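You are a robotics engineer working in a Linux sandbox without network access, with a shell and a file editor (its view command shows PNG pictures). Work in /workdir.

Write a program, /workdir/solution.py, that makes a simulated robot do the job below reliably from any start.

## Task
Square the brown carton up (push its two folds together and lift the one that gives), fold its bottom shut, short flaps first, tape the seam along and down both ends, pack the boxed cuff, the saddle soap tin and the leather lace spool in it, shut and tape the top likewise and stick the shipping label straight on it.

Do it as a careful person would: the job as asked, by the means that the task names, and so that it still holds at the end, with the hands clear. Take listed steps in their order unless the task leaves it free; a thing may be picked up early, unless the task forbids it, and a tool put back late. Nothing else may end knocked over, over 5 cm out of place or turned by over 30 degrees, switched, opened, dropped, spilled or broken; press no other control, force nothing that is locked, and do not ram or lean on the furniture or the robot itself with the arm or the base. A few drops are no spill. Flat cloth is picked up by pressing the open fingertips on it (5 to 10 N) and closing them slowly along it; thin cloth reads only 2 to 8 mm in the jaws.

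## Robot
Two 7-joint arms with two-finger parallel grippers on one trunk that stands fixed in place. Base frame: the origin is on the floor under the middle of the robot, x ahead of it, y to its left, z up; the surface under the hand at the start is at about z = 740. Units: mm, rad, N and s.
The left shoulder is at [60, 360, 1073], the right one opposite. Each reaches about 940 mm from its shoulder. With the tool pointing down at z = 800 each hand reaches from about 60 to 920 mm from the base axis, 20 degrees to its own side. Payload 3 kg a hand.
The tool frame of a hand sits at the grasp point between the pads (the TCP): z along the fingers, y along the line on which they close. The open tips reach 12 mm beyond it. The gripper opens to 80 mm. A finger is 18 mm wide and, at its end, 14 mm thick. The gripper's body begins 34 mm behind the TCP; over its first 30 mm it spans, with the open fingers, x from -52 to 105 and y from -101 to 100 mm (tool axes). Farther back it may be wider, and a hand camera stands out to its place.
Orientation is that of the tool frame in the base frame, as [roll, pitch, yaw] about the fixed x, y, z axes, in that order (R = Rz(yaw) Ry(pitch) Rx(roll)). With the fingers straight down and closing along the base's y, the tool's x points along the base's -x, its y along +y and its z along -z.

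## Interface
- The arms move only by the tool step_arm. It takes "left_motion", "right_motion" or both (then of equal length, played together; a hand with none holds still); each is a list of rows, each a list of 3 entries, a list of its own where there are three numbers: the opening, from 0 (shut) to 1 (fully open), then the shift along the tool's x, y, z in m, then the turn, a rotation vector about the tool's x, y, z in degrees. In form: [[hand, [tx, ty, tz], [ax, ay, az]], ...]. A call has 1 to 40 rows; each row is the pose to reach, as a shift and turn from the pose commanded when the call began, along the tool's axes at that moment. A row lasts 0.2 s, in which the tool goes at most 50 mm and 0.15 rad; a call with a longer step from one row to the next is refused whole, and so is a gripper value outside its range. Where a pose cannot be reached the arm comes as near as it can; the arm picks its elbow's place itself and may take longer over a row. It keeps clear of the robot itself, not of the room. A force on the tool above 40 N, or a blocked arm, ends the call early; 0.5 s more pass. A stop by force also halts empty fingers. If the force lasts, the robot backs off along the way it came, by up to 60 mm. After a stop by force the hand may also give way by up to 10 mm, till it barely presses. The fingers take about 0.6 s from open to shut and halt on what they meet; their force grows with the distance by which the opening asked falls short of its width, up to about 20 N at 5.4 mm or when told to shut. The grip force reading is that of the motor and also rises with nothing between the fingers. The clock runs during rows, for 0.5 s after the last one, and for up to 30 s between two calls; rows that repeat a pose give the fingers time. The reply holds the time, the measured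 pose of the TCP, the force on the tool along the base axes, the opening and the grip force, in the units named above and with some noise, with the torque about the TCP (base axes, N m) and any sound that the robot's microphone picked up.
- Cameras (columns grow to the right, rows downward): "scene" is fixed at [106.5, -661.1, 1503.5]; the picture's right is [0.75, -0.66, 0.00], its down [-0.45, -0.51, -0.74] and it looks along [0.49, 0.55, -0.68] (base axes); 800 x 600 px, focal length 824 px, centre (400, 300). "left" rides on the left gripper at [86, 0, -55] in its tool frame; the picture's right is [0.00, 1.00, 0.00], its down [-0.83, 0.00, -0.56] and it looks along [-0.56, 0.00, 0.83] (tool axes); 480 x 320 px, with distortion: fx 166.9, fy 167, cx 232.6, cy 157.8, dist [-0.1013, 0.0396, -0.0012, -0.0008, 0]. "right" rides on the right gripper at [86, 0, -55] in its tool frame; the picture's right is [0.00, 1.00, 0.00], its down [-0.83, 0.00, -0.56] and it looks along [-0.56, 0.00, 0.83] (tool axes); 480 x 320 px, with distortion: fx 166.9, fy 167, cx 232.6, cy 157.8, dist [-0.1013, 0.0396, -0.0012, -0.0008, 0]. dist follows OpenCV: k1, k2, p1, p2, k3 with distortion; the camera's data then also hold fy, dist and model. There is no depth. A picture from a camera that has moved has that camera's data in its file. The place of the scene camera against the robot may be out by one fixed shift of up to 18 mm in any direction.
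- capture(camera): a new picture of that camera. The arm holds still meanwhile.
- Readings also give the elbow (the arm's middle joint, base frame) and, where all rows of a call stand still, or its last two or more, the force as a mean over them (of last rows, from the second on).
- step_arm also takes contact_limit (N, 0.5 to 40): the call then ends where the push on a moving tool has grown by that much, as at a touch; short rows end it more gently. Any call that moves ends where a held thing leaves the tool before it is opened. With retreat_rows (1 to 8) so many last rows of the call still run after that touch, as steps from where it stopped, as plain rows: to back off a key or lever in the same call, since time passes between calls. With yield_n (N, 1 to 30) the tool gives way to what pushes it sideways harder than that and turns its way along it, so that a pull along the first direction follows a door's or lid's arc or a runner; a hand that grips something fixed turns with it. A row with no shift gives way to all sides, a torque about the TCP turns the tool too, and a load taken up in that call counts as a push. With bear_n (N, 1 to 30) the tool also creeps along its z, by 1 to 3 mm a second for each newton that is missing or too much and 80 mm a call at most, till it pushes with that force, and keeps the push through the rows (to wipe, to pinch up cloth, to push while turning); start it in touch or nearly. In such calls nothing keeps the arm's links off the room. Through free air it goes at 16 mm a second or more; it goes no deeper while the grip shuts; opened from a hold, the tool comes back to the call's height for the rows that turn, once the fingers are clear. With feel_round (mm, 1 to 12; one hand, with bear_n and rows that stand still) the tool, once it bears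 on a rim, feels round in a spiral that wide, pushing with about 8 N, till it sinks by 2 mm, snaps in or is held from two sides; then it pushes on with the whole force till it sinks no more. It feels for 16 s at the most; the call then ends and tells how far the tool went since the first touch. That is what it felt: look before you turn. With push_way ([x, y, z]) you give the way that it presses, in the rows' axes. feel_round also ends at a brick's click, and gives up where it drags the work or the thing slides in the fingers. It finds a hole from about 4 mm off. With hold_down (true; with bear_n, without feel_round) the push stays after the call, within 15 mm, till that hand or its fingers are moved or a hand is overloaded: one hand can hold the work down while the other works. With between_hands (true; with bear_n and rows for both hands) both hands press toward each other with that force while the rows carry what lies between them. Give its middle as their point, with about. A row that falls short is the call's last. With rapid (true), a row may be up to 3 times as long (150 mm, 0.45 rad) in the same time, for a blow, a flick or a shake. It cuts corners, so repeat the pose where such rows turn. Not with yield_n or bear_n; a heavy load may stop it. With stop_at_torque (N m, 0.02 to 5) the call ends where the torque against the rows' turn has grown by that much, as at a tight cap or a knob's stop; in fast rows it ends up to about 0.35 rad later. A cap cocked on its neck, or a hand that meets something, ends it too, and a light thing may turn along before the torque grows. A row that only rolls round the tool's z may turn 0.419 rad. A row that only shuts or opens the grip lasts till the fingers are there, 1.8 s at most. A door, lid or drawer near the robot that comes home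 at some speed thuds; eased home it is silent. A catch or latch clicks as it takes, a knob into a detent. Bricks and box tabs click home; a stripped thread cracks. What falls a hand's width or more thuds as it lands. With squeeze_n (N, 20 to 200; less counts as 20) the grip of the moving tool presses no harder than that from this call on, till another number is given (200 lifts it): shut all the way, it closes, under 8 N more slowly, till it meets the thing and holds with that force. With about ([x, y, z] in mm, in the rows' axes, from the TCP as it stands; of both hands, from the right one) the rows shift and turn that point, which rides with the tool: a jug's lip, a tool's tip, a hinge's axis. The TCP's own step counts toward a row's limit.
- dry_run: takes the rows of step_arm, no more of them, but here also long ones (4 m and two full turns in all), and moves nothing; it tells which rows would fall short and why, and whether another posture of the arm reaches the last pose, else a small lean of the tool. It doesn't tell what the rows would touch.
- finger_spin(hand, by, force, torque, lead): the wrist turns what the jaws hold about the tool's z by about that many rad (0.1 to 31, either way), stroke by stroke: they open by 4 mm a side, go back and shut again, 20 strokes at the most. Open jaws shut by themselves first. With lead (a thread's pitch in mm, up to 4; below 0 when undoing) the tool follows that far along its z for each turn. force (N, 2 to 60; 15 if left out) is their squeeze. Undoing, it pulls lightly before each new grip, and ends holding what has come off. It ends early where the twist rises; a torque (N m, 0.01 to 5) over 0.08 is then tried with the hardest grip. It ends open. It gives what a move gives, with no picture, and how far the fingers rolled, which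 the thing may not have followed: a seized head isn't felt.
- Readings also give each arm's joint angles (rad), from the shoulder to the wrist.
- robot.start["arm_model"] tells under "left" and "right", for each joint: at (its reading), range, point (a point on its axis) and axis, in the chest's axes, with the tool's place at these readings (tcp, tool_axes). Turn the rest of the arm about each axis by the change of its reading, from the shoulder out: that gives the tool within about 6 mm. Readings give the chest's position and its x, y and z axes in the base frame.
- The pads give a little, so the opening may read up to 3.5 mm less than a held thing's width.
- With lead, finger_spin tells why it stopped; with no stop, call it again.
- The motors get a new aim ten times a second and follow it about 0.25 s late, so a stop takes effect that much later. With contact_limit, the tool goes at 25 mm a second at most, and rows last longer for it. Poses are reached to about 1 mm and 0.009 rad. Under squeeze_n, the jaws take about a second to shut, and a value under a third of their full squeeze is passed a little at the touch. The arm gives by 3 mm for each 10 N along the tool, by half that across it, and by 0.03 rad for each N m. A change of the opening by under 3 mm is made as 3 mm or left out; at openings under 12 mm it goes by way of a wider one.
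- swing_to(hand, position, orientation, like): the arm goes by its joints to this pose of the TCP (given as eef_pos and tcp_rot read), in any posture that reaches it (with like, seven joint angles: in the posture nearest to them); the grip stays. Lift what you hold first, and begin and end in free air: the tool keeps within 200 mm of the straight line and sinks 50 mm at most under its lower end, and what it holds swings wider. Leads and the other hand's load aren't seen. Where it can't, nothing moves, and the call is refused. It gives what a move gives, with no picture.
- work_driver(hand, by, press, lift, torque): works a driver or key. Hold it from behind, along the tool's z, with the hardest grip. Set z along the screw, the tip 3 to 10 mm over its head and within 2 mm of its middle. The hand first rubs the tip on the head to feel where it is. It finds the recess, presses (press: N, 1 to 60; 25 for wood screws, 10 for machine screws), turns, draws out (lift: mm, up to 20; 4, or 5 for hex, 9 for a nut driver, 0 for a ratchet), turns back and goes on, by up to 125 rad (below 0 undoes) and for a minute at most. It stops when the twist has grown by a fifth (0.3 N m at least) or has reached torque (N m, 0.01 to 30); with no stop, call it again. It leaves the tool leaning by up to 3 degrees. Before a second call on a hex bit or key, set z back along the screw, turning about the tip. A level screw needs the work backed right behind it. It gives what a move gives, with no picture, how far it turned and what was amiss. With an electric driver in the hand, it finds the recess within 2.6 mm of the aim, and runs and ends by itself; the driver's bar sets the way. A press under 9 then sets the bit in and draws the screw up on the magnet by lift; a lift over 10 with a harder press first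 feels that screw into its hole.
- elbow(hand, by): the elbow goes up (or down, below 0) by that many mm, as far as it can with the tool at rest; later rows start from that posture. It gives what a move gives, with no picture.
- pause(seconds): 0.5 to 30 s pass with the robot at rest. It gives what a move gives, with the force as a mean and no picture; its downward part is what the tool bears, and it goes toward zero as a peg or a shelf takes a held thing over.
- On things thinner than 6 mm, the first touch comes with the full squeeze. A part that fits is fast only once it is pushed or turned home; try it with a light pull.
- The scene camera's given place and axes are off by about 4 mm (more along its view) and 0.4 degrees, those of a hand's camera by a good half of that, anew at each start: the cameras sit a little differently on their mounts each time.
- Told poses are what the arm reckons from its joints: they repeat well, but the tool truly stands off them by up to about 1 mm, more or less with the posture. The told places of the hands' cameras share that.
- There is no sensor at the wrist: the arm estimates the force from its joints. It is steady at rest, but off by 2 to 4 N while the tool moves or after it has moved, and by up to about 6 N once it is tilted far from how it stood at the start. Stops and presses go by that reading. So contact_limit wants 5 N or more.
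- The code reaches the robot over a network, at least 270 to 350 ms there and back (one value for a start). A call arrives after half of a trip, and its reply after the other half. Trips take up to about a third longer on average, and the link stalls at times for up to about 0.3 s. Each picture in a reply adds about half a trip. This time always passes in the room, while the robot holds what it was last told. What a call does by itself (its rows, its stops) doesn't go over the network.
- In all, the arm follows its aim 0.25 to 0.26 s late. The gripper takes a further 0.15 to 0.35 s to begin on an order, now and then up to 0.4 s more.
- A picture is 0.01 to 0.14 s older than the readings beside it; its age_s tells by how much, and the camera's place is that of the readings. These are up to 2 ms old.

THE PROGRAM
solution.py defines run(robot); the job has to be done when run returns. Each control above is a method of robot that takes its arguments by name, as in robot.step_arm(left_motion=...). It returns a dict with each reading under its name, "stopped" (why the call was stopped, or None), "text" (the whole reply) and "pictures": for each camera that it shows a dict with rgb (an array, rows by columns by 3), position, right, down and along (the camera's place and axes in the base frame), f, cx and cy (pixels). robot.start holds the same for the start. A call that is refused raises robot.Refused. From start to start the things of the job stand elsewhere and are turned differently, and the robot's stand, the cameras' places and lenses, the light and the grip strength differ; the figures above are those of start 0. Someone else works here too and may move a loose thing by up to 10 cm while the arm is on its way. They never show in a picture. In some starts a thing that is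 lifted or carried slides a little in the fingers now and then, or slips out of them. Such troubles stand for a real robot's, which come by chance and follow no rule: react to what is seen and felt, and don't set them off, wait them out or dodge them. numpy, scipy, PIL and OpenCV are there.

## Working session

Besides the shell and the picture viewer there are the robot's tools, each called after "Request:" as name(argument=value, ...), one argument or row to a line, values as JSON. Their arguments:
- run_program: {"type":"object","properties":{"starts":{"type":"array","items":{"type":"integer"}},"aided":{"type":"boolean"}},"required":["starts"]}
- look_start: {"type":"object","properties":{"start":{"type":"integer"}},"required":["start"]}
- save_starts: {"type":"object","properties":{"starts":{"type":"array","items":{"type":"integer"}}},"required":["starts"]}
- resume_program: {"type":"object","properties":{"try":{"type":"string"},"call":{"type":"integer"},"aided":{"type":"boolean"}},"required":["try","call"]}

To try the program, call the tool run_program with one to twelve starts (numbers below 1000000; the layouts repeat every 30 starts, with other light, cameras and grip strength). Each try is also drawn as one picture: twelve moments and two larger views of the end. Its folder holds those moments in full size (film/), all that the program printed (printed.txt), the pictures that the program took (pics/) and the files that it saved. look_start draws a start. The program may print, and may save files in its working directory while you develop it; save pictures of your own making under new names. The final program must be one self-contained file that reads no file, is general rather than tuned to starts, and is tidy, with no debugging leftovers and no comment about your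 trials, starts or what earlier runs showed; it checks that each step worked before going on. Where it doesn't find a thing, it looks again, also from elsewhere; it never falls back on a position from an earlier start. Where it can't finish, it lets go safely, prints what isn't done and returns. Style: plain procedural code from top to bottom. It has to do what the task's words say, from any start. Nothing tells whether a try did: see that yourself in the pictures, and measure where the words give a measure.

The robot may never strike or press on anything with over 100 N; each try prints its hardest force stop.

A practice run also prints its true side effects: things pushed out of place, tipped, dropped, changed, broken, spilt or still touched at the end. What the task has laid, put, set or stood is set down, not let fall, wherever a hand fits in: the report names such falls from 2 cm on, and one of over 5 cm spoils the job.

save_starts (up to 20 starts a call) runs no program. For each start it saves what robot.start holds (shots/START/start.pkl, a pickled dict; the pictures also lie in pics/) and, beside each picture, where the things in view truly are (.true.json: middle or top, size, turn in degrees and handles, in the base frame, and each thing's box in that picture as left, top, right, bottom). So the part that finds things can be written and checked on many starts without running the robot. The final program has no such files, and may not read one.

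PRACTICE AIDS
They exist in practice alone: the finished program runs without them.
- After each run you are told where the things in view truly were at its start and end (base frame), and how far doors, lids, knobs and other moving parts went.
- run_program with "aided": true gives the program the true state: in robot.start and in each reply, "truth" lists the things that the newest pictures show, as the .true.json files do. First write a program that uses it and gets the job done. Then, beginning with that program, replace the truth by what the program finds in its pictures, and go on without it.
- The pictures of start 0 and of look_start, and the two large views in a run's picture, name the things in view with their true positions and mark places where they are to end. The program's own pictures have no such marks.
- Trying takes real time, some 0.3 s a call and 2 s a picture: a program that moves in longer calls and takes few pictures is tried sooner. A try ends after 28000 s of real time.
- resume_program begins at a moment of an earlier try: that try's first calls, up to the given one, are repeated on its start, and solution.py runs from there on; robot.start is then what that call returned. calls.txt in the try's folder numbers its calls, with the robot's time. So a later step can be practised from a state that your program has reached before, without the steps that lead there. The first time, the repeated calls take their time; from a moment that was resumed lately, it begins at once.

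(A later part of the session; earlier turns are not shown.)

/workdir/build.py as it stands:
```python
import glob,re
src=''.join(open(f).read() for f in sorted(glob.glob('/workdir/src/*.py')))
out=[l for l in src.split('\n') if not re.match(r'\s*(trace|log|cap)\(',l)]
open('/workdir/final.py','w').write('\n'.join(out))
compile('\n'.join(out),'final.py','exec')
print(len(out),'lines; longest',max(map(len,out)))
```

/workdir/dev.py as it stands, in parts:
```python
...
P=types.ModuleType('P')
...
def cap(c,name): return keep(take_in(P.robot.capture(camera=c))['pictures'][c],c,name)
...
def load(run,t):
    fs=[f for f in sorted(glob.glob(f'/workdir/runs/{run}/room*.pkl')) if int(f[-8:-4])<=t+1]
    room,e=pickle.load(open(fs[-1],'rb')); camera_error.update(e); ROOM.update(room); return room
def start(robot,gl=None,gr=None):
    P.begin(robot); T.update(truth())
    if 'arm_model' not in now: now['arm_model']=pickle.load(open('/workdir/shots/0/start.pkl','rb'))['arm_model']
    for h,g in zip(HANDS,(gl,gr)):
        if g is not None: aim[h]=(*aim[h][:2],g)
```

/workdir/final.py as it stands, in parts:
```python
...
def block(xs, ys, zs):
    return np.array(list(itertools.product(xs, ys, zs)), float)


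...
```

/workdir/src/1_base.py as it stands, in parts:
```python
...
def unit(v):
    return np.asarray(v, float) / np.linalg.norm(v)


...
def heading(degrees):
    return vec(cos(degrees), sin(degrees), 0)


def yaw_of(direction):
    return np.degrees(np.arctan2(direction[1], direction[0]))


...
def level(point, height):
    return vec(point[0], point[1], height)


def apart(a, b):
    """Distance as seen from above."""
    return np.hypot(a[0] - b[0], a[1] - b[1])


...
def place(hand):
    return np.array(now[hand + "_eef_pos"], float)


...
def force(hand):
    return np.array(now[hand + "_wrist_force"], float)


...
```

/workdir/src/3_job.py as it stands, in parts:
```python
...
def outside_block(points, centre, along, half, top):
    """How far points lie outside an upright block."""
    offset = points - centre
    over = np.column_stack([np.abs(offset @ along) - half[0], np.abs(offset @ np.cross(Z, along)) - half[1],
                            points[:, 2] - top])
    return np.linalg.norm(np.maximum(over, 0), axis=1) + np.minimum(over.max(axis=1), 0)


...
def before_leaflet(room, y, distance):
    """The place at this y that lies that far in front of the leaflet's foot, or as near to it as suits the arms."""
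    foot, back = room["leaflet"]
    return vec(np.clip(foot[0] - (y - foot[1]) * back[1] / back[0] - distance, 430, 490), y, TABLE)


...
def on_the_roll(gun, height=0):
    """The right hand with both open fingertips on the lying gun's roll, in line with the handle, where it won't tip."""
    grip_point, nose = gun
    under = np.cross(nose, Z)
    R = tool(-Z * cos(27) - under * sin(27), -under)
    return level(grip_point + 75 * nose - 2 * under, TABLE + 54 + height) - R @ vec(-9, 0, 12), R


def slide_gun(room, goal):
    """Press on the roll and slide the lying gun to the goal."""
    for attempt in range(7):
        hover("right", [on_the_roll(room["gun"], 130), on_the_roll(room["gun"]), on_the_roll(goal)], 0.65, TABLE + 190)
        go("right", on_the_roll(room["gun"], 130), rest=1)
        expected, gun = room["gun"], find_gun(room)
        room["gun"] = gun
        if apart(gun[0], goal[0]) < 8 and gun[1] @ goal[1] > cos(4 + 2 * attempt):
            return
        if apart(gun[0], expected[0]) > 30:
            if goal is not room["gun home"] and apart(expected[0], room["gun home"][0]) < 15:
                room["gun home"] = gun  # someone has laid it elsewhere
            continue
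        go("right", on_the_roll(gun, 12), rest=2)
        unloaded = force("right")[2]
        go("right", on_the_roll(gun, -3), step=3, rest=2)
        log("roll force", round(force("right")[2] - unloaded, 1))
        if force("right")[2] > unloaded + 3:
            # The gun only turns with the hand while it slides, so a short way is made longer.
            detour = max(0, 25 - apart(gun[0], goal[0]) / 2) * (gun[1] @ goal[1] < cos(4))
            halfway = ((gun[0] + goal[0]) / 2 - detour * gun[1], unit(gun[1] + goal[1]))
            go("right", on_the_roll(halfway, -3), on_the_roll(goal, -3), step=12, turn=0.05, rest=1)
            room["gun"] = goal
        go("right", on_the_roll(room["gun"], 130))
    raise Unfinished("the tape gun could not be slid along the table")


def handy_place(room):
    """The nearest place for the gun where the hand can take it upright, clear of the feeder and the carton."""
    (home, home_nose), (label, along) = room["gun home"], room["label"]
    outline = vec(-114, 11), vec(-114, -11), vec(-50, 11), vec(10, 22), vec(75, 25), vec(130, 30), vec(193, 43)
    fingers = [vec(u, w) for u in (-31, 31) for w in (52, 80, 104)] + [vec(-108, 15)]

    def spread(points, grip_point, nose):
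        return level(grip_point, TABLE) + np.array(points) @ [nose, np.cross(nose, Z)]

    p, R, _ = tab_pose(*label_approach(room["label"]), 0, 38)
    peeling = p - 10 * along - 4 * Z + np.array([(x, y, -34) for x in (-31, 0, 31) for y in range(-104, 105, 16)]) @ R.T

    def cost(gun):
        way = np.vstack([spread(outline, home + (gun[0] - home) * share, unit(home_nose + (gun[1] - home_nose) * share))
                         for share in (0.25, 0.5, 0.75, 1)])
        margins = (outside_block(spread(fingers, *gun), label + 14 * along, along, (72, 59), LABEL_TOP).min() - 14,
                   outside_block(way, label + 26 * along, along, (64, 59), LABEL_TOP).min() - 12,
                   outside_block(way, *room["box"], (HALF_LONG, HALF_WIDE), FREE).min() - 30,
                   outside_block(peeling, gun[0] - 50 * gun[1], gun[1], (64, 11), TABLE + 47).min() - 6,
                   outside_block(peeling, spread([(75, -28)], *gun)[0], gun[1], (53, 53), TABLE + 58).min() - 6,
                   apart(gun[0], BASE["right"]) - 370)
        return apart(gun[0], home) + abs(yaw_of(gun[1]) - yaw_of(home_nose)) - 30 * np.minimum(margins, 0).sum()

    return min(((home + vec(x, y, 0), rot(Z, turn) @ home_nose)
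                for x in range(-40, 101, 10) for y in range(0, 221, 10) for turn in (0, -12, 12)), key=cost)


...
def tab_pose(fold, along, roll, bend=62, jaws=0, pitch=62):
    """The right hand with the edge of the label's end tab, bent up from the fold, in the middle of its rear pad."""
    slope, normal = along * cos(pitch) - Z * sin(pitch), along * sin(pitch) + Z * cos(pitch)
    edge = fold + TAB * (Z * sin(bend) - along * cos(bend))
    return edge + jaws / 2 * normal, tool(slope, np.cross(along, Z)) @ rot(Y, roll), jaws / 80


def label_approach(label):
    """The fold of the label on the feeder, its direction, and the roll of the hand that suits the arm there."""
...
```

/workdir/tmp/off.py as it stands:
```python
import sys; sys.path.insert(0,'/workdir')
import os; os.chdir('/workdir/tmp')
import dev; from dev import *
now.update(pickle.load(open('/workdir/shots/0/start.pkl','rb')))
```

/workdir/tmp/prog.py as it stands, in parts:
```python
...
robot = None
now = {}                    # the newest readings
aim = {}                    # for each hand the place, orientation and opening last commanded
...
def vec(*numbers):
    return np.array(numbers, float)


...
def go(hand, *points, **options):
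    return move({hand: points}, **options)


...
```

View /workdir/tmp/a.png

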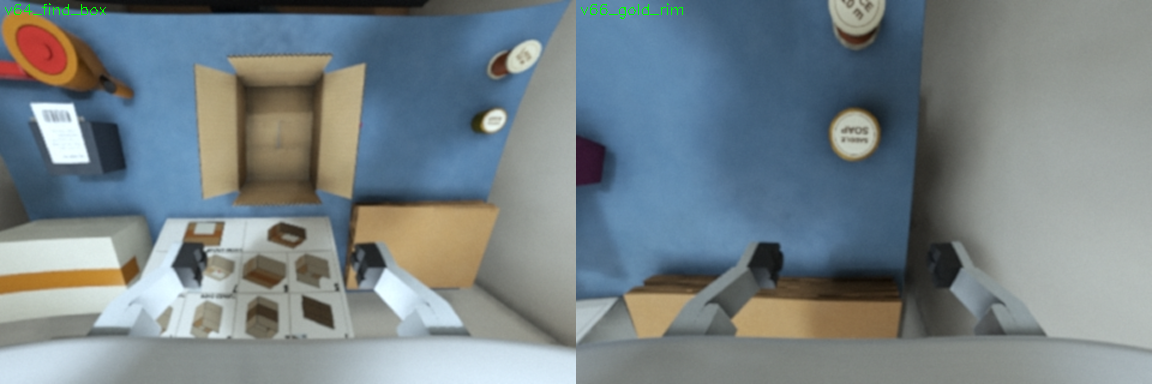

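```bash
cd /workdir && sed -n 1510p runs/103_start225/prog.py; awk -F'[][]' '$2>1335 && $2<1385' runs/103_start225/log.txt | sed 's/ L e=.*R e=/ R e=/' | cut -c1-190; awk '$2>1338 && $2<1356' runs/103_start225/calls.txt | tr '\n' ';'; echo; awk -F'[][]' '$2>470 && $2<515' runs/103_start222/log.txt | cut -c1-170;  awk '$2>478 && $2<487' runs/103_start222/calls.txt | tr '\n' ';'; grep -h handy runs/103_start225/log.txt; grep "see gun" runs/103_start225/log.txt | tail -4
```

```text
        if go("right", before, step=8) and go("right", under, *lifting, step=2.5, rest=2):
[1337] see label [ 524. -329.] -10.0 err [-0.2 -0.5] 0.0 
[1350] !! ['peel_label:1510', 'stick_label:1528'] stopped in row 5 (right hand): the force on the tool passed its limit at 40 N (the reading []
[1361] see label [ 524. -328.] -9.7 err [-0.2 -0.4] 0.3 
[1380] label pinched roll 35 gap 0.3 q=[ 0.26  0.18  0.02  2.55 -1.29  0.8   0.16]: R e=[0, 0, -1] F=[-2, -3, 2] g=0.3 
575 1339.9 s step_arm;576 1342.4 s swing_to;577 1344.5 s step_arm;578 1346.6 s step_arm;579 1348.2 s step_arm;580 1350.0 s step_arm;581 1352.1 s step_arm;582 1354.6 s step_arm;
[472] top [0.81 0.41]
[472] box 0 [0.86 0.37]
[472] see box [456. 161.] 0.0 err [1.  0.5] bbf=48 btf=1 bw=92 fbf=45 lbf=93 lw=88 rbf=92 rtf=-0
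[472] handy [ 374. -161.  740.] 82.8633885719514 from [ 334. -361.  740.]
[478] see gun [ 333. -362.] 95.7 err [-3.  1.] -0.3 
[483] roll force 11.8
[484] !! ['slide_gun:1204', 'take_gun:1246'] stopped in row 2 (right hand): the force on the tool passed its limit at 40 N (the reading []
[496] see gun [ 335. -359.] 95.1 err [-1.3  2.5] -0.9 
[502] see gun [ 334. -360.] 95.5 err [-2.2  1. ] -0.5 
[507] roll force 11.4
225 478.1 s capture;226 480.3 s step_arm;227 482.6 s step_arm;228 483.8 s step_arm;229 486.0 s step_arm;[505] handy [ 407. -489.  740.] 87.64754793263351 from [ 367. -489.  740.]
[1155] handy [ 407. -489.  740.] 87.64754793263351 from [ 367. -489.  740.]
[1178] see gun [ 407. -489.] 87.4 err [-0.8  0. ] 0.4 
[1449] see gun [ 407. -482.] 95.6 err [-0.4  1.1] -0.4 
[1460] see gun [ 381. -489.] 94.0 err [-0.8  0.1] 0.0 
[1471] see gun [ 374. -491.] 90.4 err [-0.6  0.6] 0.4 
```

```bash
cd /workdir && cat > solution.py <<'EOF'
import sys; sys.path.insert(0,'/workdir')
import dev; from dev import *
def show(tag): print(tag,(place('right')-aim['right'][0]).round(1),force('right').round(),np.round(now['right_torque'],1),np.round(now['right_joint angles'],2))
def run(robot):
    if now_t(robot)<1000:
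        start(robot,1,0.65); room=load('103_start222',475)
        gun=(vec(333,-362,740),heading(95.7)); goal=(vec(374,-161,740),heading(82.9))
        aim['right']=(*on_the_roll(gun,-3),0.65); show('start')
        for s in np.arange(1,9)*0.03:
            g=(gun[0]+(goal[0]-gun[0])*s,unit(gun[1]+(goal[1]-gun[1])*s))
            ok=go('right',on_the_roll(g,-3),step=12,turn=0.05); show(round(s,2))
            if not ok: break
    else:
        start(robot,1,38/80); room=load('103_start225',1340)
        room['label']=(vec(524,-329,815),heading(-10))
        fold,along,roll=label_approach(room['label']); print(roll,place('right'),fold)
        lifting = [tab_pose(fold + bend / 13 * Z, along, roll, bend, 38) for bend in (0, 13, 26, 39)]
        p=lifting[0][0]; show('start'); print(p-4*Z-10*along-place('right'))
        for k in (7.5,5,2.5,0):
            ok=go('right',p-4*Z-k*along,rest=1); show(k)
            if not ok: break
        cap('right','a'); cap('scene','b')
def now_t(robot): return robot.start['t']
EOF
```

```text
(no output)
```

Request:
resume_program(
  try="103_start222",
  call=227,
  aided=true,
)

```text
start 222: the program ran to its end; ended at 491 s after 8 calls; force stops 0; side effects: order gun is still touched; picture: runs/104_start222/film.png
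truly, at the start (base frame, mm): brown carton middle [381.0, 202.0, 742.0], turned -97.0 degrees; boxed cuff middle [598.0, 256.0, 758.0], turned -72.0 degrees; brown carton inside top [337.0, 207.0, 818.0], turned -97.0 degrees; saddle soap tin middle [469.0, 357.0, 753.0], turned -92.0 degrees; leather lace spool middle [321.0, 435.0, 758.0], turned 46.0 degrees; shipping label middle [454.0, -284.0, 815.0], turned -88.0 degrees; carton leaflet middle [761.0, 79.0, 873.0], turned -89.0 degrees; brown carton left wall middle [385.0, 232.0, 748.0], turned to 2.0 degrees (shut 90.0, open 0.0); brown carton left bottom flap middle [300.0, 241.0, 748.0], turned to 0.0 degrees (shut 90.0, open 0.0); brown carton left top flap middle [469.0, 222.0, 748.0], turned to 0.0 degrees (shut 90.0, open 0.0); brown carton front bottom flap middle [293.0, 212.0, 742.0], turned to 0.0 degrees (shut 90.0, open 0.0); brown carton front top flap middle [469.0, 191.0, 742.0], turned to 0.0 degrees (shut 90.0, open 0.0); brown carton back top flap middle [452.0, 43.0, 751.0], turned to 0.0 degrees (shut 90.0, open 0.0); brown carton back wall middle [364.0, 53.0, 751.0], turned to 178.0 degrees (shut 90.0, open 0.0); label feeder middle [480.0, -283.0, 777.0], turned -88.0 degrees; brown carton back bottom flap middle [276.0, 63.0, 751.0], turned to 0.0 degrees (shut 90.0, open 0.0)
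truly, at the end (base frame, mm): brown carton middle [452.0, 84.0, 866.0], turned 0.0 degrees; boxed cuff middle [542.0, 647.0, 758.0], turned -179.0 degrees; brown carton inside top [452.0, 161.0, 911.0], turned 0.0 degrees; saddle soap tin middle [420.0, 645.0, 753.0], turned -92.0 degrees; leather lace spool middle [304.0, 647.0, 758.0], turned 46.0 degrees; shipping label middle [454.0, -284.0, 815.0], turned -88.0 degrees; red tape gun middle [327.0, -287.0, 769.0], turned 94.0 degrees; label feeder middle [480.0, -283.0, 777.0], turned -88.0 degrees; brown carton back bottom flap middle [457.0, 209.0, 943.0], turned to 48.0 degrees (shut 90.0, open 0.0); brown carton right bottom flap middle [523.0, 162.0, 912.0], turned to 91.5 degrees (shut 90.0, open 0.0); brown carton front bottom flap middle [452.0, 111.0, 944.0], turned to 44.8 degrees (shut 90.0, open 0.0); brown carton back wall middle [457.0, 237.0, 866.0], turned to 92.4 degrees (shut 90.0, open 0.0); brown carton left bottom flap middle [386.0, 159.0, 911.0], turned to 93.2 degrees (shut 90.0, open 0.0); brown carton left wall middle [348.0, 161.0, 866.0], turned to 87.6 degrees (shut 90.0, open 0.0); brown carton front top flap middle [452.0, 84.0, 778.0], turned to 0.2 degrees (shut 90.0, open 0.0); brown carton back top flap middle [457.0, 237.0, 778.0], turned to 0.9 degrees (shut 90.0, open 0.0)
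truly, parts that move: brown carton left wall turns from 90 (shut) to 0 (open) degrees: 2 at the start, 2 to 135 on the way, 87.6 at the end; brown carton left bottom flap turns from 90 (shut) to 0 (open) degrees: 0 at the start, 0 to 153.3 on the way, 93.2 at the end; brown carton left top flap turns from 90 (shut) to 0 (open) degrees: 0 at the start, 0 to 0 on the way, -0 at the end; brown carton front bottom flap turns from 90 (shut) to 0 (open) degrees: 0 at the start, 0 to 77.8 on the way, 44.8 at the end; brown carton front top flap turns from 90 (shut) to 0 (open) degrees: 0 at the start, 0 to 0.9 on the way, 0.2 at the end; brown carton back top flap turns from 90 (shut) to 0 (open) degrees: 0 at the start, -0.4 to 0.9 on the way, 0.9 at the end; brown carton back wall turns from 90 (shut) to 0 (open) degrees: 178 at the start, 45 to 178 on the way, 92.4 at the end; brown carton back bottom flap turns from 90 (shut) to 0 (open) degrees: 0 at the start, -0.1 to 83 on the way, 48 at the end
start [-0.   0.4  3.3] [-3.  2.  9.] [-0.2  0.   0.1] [0.22 0.08 0.03 2.8  0.09 0.74 0.06]
0.03 [ 0.4 -0.4  3.3] [-0. -4.  9.] [-0.1  0.  -0.1] [0.22 0.08 0.03 2.79 0.1  0.74 0.07]
0.06 [ 0.2 -0.6  3.2] [-1. -5. 18.] [-0.  -0.  -0.2] [0.23 0.09 0.04 2.78 0.12 0.74 0.08]
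0.09 [ 0.4 -0.2  3.3] [-2. -1.  7.] [-0.2 -0.1 -0. ] [0.24 0.09 0.05 2.77 0.13 0.74 0.09]
0.12 [-0.1 -1.   3.1] [-3. -4. 14.] [-0.1 -0.1 -0.1] [0.24 0.1  0.06 2.76 0.14 0.75 0.1 ]
0.15 [ 0.1 -0.8  3.2] [-2. -4.  8.] [ 0.1 -0.2 -0.2] [0.25 0.1  0.07 2.75 0.15 0.75 0.11]
0.18 [ 0.6 -0.5  3.2] [-1. -2. 10.] [-0.  -0.2 -0. ] [0.26 0.12 0.07 2.74 0.16 0.76 0.12]
0.21 [ 0.  -0.6  2.9] [-3. -6. 15.] [ 0.2 -0.  -0.1] [0.26 0.12 0.08 2.73 0.18 0.76 0.13]
0.24 [ 0.2 -0.2  3.2] [-1. -2. 10.] [ 0.1 -0.1  0. ] [0.27 0.13 0.09 2.72 0.19 0.76 0.14]
```

Request:
resume_program(
  try="103_start225",
  call=579,
  aided=true,
)

```text
start 225: the program ran to its end; ended at 1355 s after 6 calls; force stops 0; side effects: order label is still touched; picture: runs/105_start225/film.png
truly, at the start (base frame, mm): brown carton middle [479.0, 94.0, 742.0], turned -90.0 degrees; boxed cuff middle [496.0, 359.0, 758.0], turned 130.0 degrees; brown carton inside top [434.0, 93.0, 818.0], turned -90.0 degrees; saddle soap tin middle [386.0, 328.0, 753.0], turned 88.0 degrees; leather lace spool middle [618.0, 279.0, 758.0], turned 7.0 degrees; shipping label middle [524.0, -328.0, 815.0], turned -100.0 degrees; brown carton back top flap middle [569.0, -56.0, 751.0], turned to 0.0 degrees (shut 90.0, open 0.0); brown carton back wall middle [480.0, -56.0, 751.0], turned to 178.0 degrees (shut 90.0, open 0.0); brown carton right top flap middle [565.0, -86.0, 744.0], turned to -0.0 degrees (shut 90.0, open 0.0); brown carton right wall middle [480.0, -87.0, 744.0], turned to 2.0 degrees (shut 90.0, open 0.0); brown carton left bottom flap middle [394.0, 123.0, 748.0], turned to 0.0 degrees (shut 90.0, open 0.0); brown carton left wall middle [478.0, 124.0, 748.0], turned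 to 2.0 degrees (shut 90.0, open 0.0); brown carton back bottom flap middle [391.0, -57.0, 751.0], turned to 0.0 degrees (shut 90.0, open 0.0); brown carton right bottom flap middle [395.0, -87.0, 744.0], turned to -0.0 degrees (shut 90.0, open 0.0); carton leaflet middle [793.0, -76.0, 873.0], turned -88.0 degrees; brown carton front bottom flap middle [390.0, 93.0, 742.0], turned to 0.0 degrees (shut 90.0, open 0.0)
truly, at the end (base frame, mm): brown carton middle [487.0, 18.0, 792.0], turned 180.0 degrees; boxed cuff middle [484.0, 81.0, 761.0], turned -90.0 degrees; brown carton inside top [488.0, 95.0, 748.0], turned 180.0 degrees; saddle soap tin middle [485.0, 54.0, 793.0], turned 174.0 degrees; leather lace spool middle [487.0, 115.0, 797.0], turned -67.0 degrees; shipping label middle [524.0, -328.0, 815.0], turned -100.0 degrees; label feeder middle [549.0, -332.0, 777.0], turned -100.0 degrees; red tape gun middle [391.0, -448.0, 769.0], turned 87.0 degrees; taped parcel middle [820.0, -490.0, 800.0], turned -87.0 degrees; brown carton front top flap middle [488.0, 56.0, 843.0], turned to 90.3 degrees (shut 90.0, open 0.0); brown carton front bottom flap middle [488.0, 56.0, 742.0], turned to 90.0 degrees (shut 90.0, open 0.0); carton leaflet middle [793.0, -76.0, 873.0], turned -88.0 degrees; brown carton back top flap middle [482.0, 134.0, 843.0], turned to 90.4 degrees (shut 90.0, open 0.0); brown carton back wall middle [482.0, 172.0, 792.0], turned to 92.5 degrees (shut 90.0, open 0.0); brown carton left top flap middle [554.0, 93.0, 838.0], turned to 92.1 degrees (shut 90.0, open 0.0); brown carton right top flap middle [416.0, 97.0, 837.0], turned to 93.9 degrees (shut 90.0, open 0.0)
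truly, parts that move: brown carton back top flap turns from 90 (shut) to 0 (open) degrees: 0 at the start, -67.2 to 90.4 on the way, 90.4 at the end; brown carton back wall turns from 90 (shut) to 0 (open) degrees: 178 at the start, 45 to 178 on the way, 92.5 at the end; brown carton right top flap turns from 90 (shut) to 0 (open) degrees: -0 at the start, -0 to 154.6 on the way, 93.9 at the end; brown carton right wall turns from 90 (shut) to 0 (open) degrees: 2 at the start, 2 to 135 on the way, 87.5 at the end; brown carton left bottom flap turns from 90 (shut) to 0 (open) degrees: 0 at the start, 0 to 153.9 on the way, 90.3 at the end; brown carton left wall turns from 90 (shut) to 0 (open) degrees: 2 at the start, 2 to 135 on the way, 87.5 at the end; brown carton back bottom flap turns from 90 (shut) to 0 (open) degrees: 0 at the start, -0.1 to 90.4 on the way, 90 at the end; brown carton right bottom flap turns from 90 (shut) to 0 (open) degrees: -0 at the start, -0 to 151.2 on the way, 89.7 at the end
35 [ 475.3 -319.3  821. ] [ 506.27346045 -325.8743328   815.        ]
start [0. 0. 0.] [-2. -2.  6.] [0.5 0.1 0.4] [ 0.28  0.24  0.01  2.57 -1.35  0.78  0.27]
[ 0.22382737 -1.15234284 -1.08004031]
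7.5 [-0.1  0.6  0.5] [-4. -0.  8.] [ 0.4 -0.   0.4] [ 0.28  0.24  0.01  2.57 -1.36  0.78  0.28]
5 [-0.3  0.2  0.6] [-6. -1.  7.] [ 0.4 -0.1  0.5] [ 0.28  0.25  0.01  2.56 -1.36  0.78  0.27]
2.5 [-0.8  0.7  0.5] [-7. -0. 10.] [ 0.4 -0.2  0.4] [ 0.27  0.25  0.01  2.55 -1.36  0.78  0.27]
0 [-0.6  0.8  0.5] [-6. -0.  9.] [ 0.4 -0.2  0.5] [ 0.27  0.26  0.01  2.55 -1.36  0.78  0.27]
```

```bash
cd /workdir && python - <<'EOF'
def edit(f,pairs):
    s=open(f).read()
    for a,b in pairs:
        assert s.count(a)==1,(a,s.count(a)); s=s.replace(a,b)
    open(f,'w').write(s)
edit('src/3_job.py',[
('on_the_roll(goal, -3), step=12, turn=0.05','on_the_roll(goal, -3), step=8, turn=0.04'),
('''    peeling = p - 10 * along - 4 * Z + np.array([(x, y, -34) for x in (-31, 0, 31) for y in range(-104, 105, 16)]) @ R.T
''','''    hand = np.vstack([block((-31, 0, 31), range(-104, 105, 16), [-34]), block((-9, 9), (-33, -19, 19, 33), (-12, 12))])
    peeling = np.vstack([p - back * along - 4 * Z + hand @ R.T for back in (0, 10)])
'''),
('''TABLE + 58).min() - 6,
''','''TABLE + 58).min() - 6,
                   outside_block(peeling, spread([(170, 25)], *gun)[0], gun[1], (23, 20), TABLE + 55).min() - 6,
'''),
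('''        return apart(gun[0], home) + abs''','''        log("margins", np.round(margins)) if DEBUG else 0
        return apart(gun[0], home) + abs'''),
])
EOF
cat tmp/layouts.py | head -20; python - <<'EOF'
import pickle
r=pickle.load(open('/workdir/tmp/rooms.pkl','rb')); print(type(r),len(r)); k=list(r)[0] if isinstance(r,dict) else 0; print(r[k])
EOF
```

```text
import json,glob,cv2,numpy as np,pickle
tiles=[]
for i in range(30):
    T={}
    for c in ['scene','left','right']:
        for t in json.load(open(f'shots/{i}/pics/000_{c}.true.json'))['things']: T[t['name']]=t
    im=np.full((300,400,3),255,np.uint8)
    P=lambda x,y:(int(200-y*0.28),int(300-(x-50)*0.28))
    def rect(c,s,yaw,col):
        a=np.radians(yaw);u=np.array([np.cos(a),np.sin(a)]);v=np.array([-u[1],u[0]])
        pts=[P(*(np.array(c[:2])+i*u*s[0]/2+j*v*s[1]/2)) for i,j in[(1,1),(1,-1),(-1,-1),(-1,1)]]
        cv2.polylines(im,[np.array(pts)],True,col,1)
    for n,t in T.items():
        if 'wall' in n or 'flap' in n or n=='brown carton': continue
        if n=='brown carton inside':
            a=np.radians(t['yaw']);u=np.array([np.cos(a),np.sin(a)]);v=np.array([-u[1],u[0]])
            c=np.array(t['top'][:2])+v*44.5+u*75
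            rect(c,(360,255),t['yaw'],(0,100,200)); cv2.arrowedLine(im,P(*c),P(*(c+u*100)),(0,0,255),1)
            print(i,'carton',c.round(),t['yaw'],'gun',T.get('red tape gun',{}).get('centre'),T.get('red tape gun',{}).get('yaw'),'label',T.get('shipping label',{}).get('centre'),T.get('shipping label',{}).get('yaw'),'leaf',T.get('carton leaflet',{}).get('centre'), 'cam',json.load(open(f'shots/{i}/pics/000_scene.json'))['position'])
            continue
<class 'dict'> 30
{'front': 320.0, 'middle': -50.0, 'left': 565.0, 'box': None, 'flat': (array([560.79398336, -39.59303291, 740.        ]), array([-0.08715574, -0.9961947 ,  0.        ])), 'goods': {'boxed cuff': (array([450., 259., 740.]), array([0.99026807, 0.1391731 , 0.        ])), 'saddle soap tin': (array([625., 366., 740.]), array([1., 0., 0.])), 'leather lace spool': (array([577., 274., 740.]), array([1., 0., 0.]))}, 'leaflet': (array([746., -61., 740.]), array([ 0.9961947 , -0.08715574,  0.        ]))}
```

```bash
cd /workdir/tmp && cat > t13.py <<'EOF'
from off import *
from multiprocessing import Pool
import json
rooms=pickle.load(open('rooms.pkl','rb'))
def one(i):
    T={}
    for n in [i]+[k for k in range(100,140) if k%30==i]:
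        for c in ['scene','left','right']:
            for t in json.load(open(f'/workdir/shots/{n}/pics/000_{c}.true.json'))['things']: T[t['name']]=t
    if 'red tape gun' not in T or 'shipping label' not in T: return f'{i} -'
    room=rooms[i]; g=T['red tape gun']; u=heading(g['yaw']); w=np.cross(u,Z)
    room['gun home']=(level(vec(*g['centre']),TABLE)-40*u+18.5*w,u); l=T['shipping label']; room['label']=(vec(*l['centre']),heading(l['yaw']+90))
    spot=before_leaflet(room, max(room["middle"] + 70, 70, room["label"][0][1] + 420), 200); room['box']=(spot,X)
    M=[]; P.log=lambda *a:M.append(a[1]); P.DEBUG=1
    h=handy_place(room)
    k=[j for j,(x,y,t) in enumerate(itertools.product(range(-40,101,10),range(0,221,10),(0,-12,12))) if apart(room['gun home'][0]+vec(x,y,0),h[0])<1 and abs(yaw_of(u)+t-yaw_of(h[1]))<1][0]
    return f"{i} shift {(h[0]-room['gun home'][0])[:2].round()} {yaw_of(h[1])-g['yaw']:.0f} {M[k]}"
print('\n'.join(Pool(2).map(one,range(30))))
EOF
python t13.py
```

```text
0 shift [ 30. 100.] 0 [  3.  25.  96.   1.  47. 177.  55.]
1 shift [ 10. 130.] 0 [  3.  29.  56.  11. 117. 241.   1.]
2 -
3 -
4 shift [ 90. 150.] 12 [  5.  30.  33.   2.  67. 197.  13.]
5 shift [-10.   0.] -12 [ 28.  50. 205. 122.  13.   1.  41.]
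6 -
7 shift [ 30. 160.] 0 [  0.  59.  16.   1.  78. 203.  37.]
8 shift [10.  0.] 0 [ 18.  67. 260.  24.  -0.  67.   3.]
9 shift [ 30. 110.] 12 [  1.  43.  14.   1.  63. 192.  18.]
10 shift [-10.   0.] 12 [ 52.  54. 305.  82.   4.   9.   2.]
11 shift [ 60. 160.] 0 [  0.  30.  31.   4. 106. 231.   2.]
12 -
13 -
14 shift [ 40. 200.] 0 [  5.  27.   8.  15. 136. 251.   5.]
15 -
16 -
17 shift [ 80. 100.] 0 [  3.  13.  23.  55. 169. 286.   3.]
18 shift [ 60. 150.] 0 [  1.  30. 125.   2.  66. 195.  21.]
19 shift [ 60. 150.] -12 [  3.  27.  36.  39. 147. 258.   6.]
20 -
21 shift [-20.   0.] 0 [ 46.  19. 257.  44.   0.  35.  14.]
22 -
23 -
24 -
25 -
26 shift [-30.   0.] 12 [  2.  87. 187.  17.   3.  78.   4.]
27 -
28 -
29 -
```

```bash
cd /workdir/tmp && cat > t13.py <<'EOF'
from off import *
from multiprocessing import Pool
R={}
for d in sorted(glob.glob('/workdir/runs/*_start2??')):
    fs=sorted(glob.glob(d+'/room*.pkl'))
    if fs and int(fs[0][-8:-4])<120: R[int(d[-3:])%30]=fs[0]
def one(i):
    room=pickle.load(open(R[i],'rb'))[0]; home,u=room['gun home']
    room['box']=(before_leaflet(room, max(room["middle"] + 70, 70, room["label"][0][1] + 420), 200),X)
    M=[]; P.log=lambda *a:M.append(a[1]); P.DEBUG=1
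    h=handy_place(room)
    k=[j for j,(x,y,t) in enumerate(itertools.product(range(-40,101,10),range(0,221,10),(0,-12,12))) if apart(home+vec(x,y,0),h[0])<1 and abs(yaw_of(u)+t-yaw_of(h[1]))<1][0]
    return f"{i} {(h[0]-home)[:2].round()} {yaw_of(h[1])-yaw_of(u):.0f} min{M[k].min():.0f}@{M[k].argmin()}"
print('; '.join(Pool(2).map(one,sorted(R))))
EOF
python t13.py; cd ..; sed -i '/log("margins"/d' src/3_job.py
```

```text
0 [-20.  70.] 12 min-0@0; 1 [ 20. 130.] 0 min3@0; 2 [ 60. 170.] 0 min2@6; 3 [ 10. 140.] 0 min3@6; 4 [ 90. 150.] 12 min2@3; 5 [-10.   0.] -12 min1@5; 8 [20. 20.] 0 min1@0; 9 [ 30. 110.] 12 min1@3; 10 [-10.   0.] 12 min0@6; 11 [ 60. 170.] 0 min2@6; 12 [ 40. 200.] -12 min2@6; 13 [0. 0.] 0 min2@0; 14 [ 40. 200.] 0 min1@6; 15 [40.  0.] 12 min0@6; 16 [ 60. 170.] 0 min2@6; 20 [10.  0.] 12 min3@5; 21 [-10.   0.] 12 min2@4; 22 [ 60. 170.] 0 min2@6; 23 [70.  0.] -12 min2@5; 24 [ 60. 170.] 0 min0@6; 25 [ 70. 180.] -12 min1@0; 26 [-30.   0.] 12 min2@6; 27 [ 60. 200.] 0 min0@6; 28 [ 20. 160.] 0 min2@0; 29 [40. 90.] 0 min1@6
```

```bash
cd /workdir && ls && wc -l src/*.py && python build.py && wc -l final.py
```

```text
__pycache__
build.py
dev.py
drv.py
final.py
kin.py
last.sh
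lib.py
mont.py
pics
runs
shots
solution.py
src
start0
summ.py
tmp
viz.py
  286 src/1_base.py
  434 src/2_sight.py
  893 src/3_job.py
 1613 total
1587 lines; longest 127
1586 final.py
```

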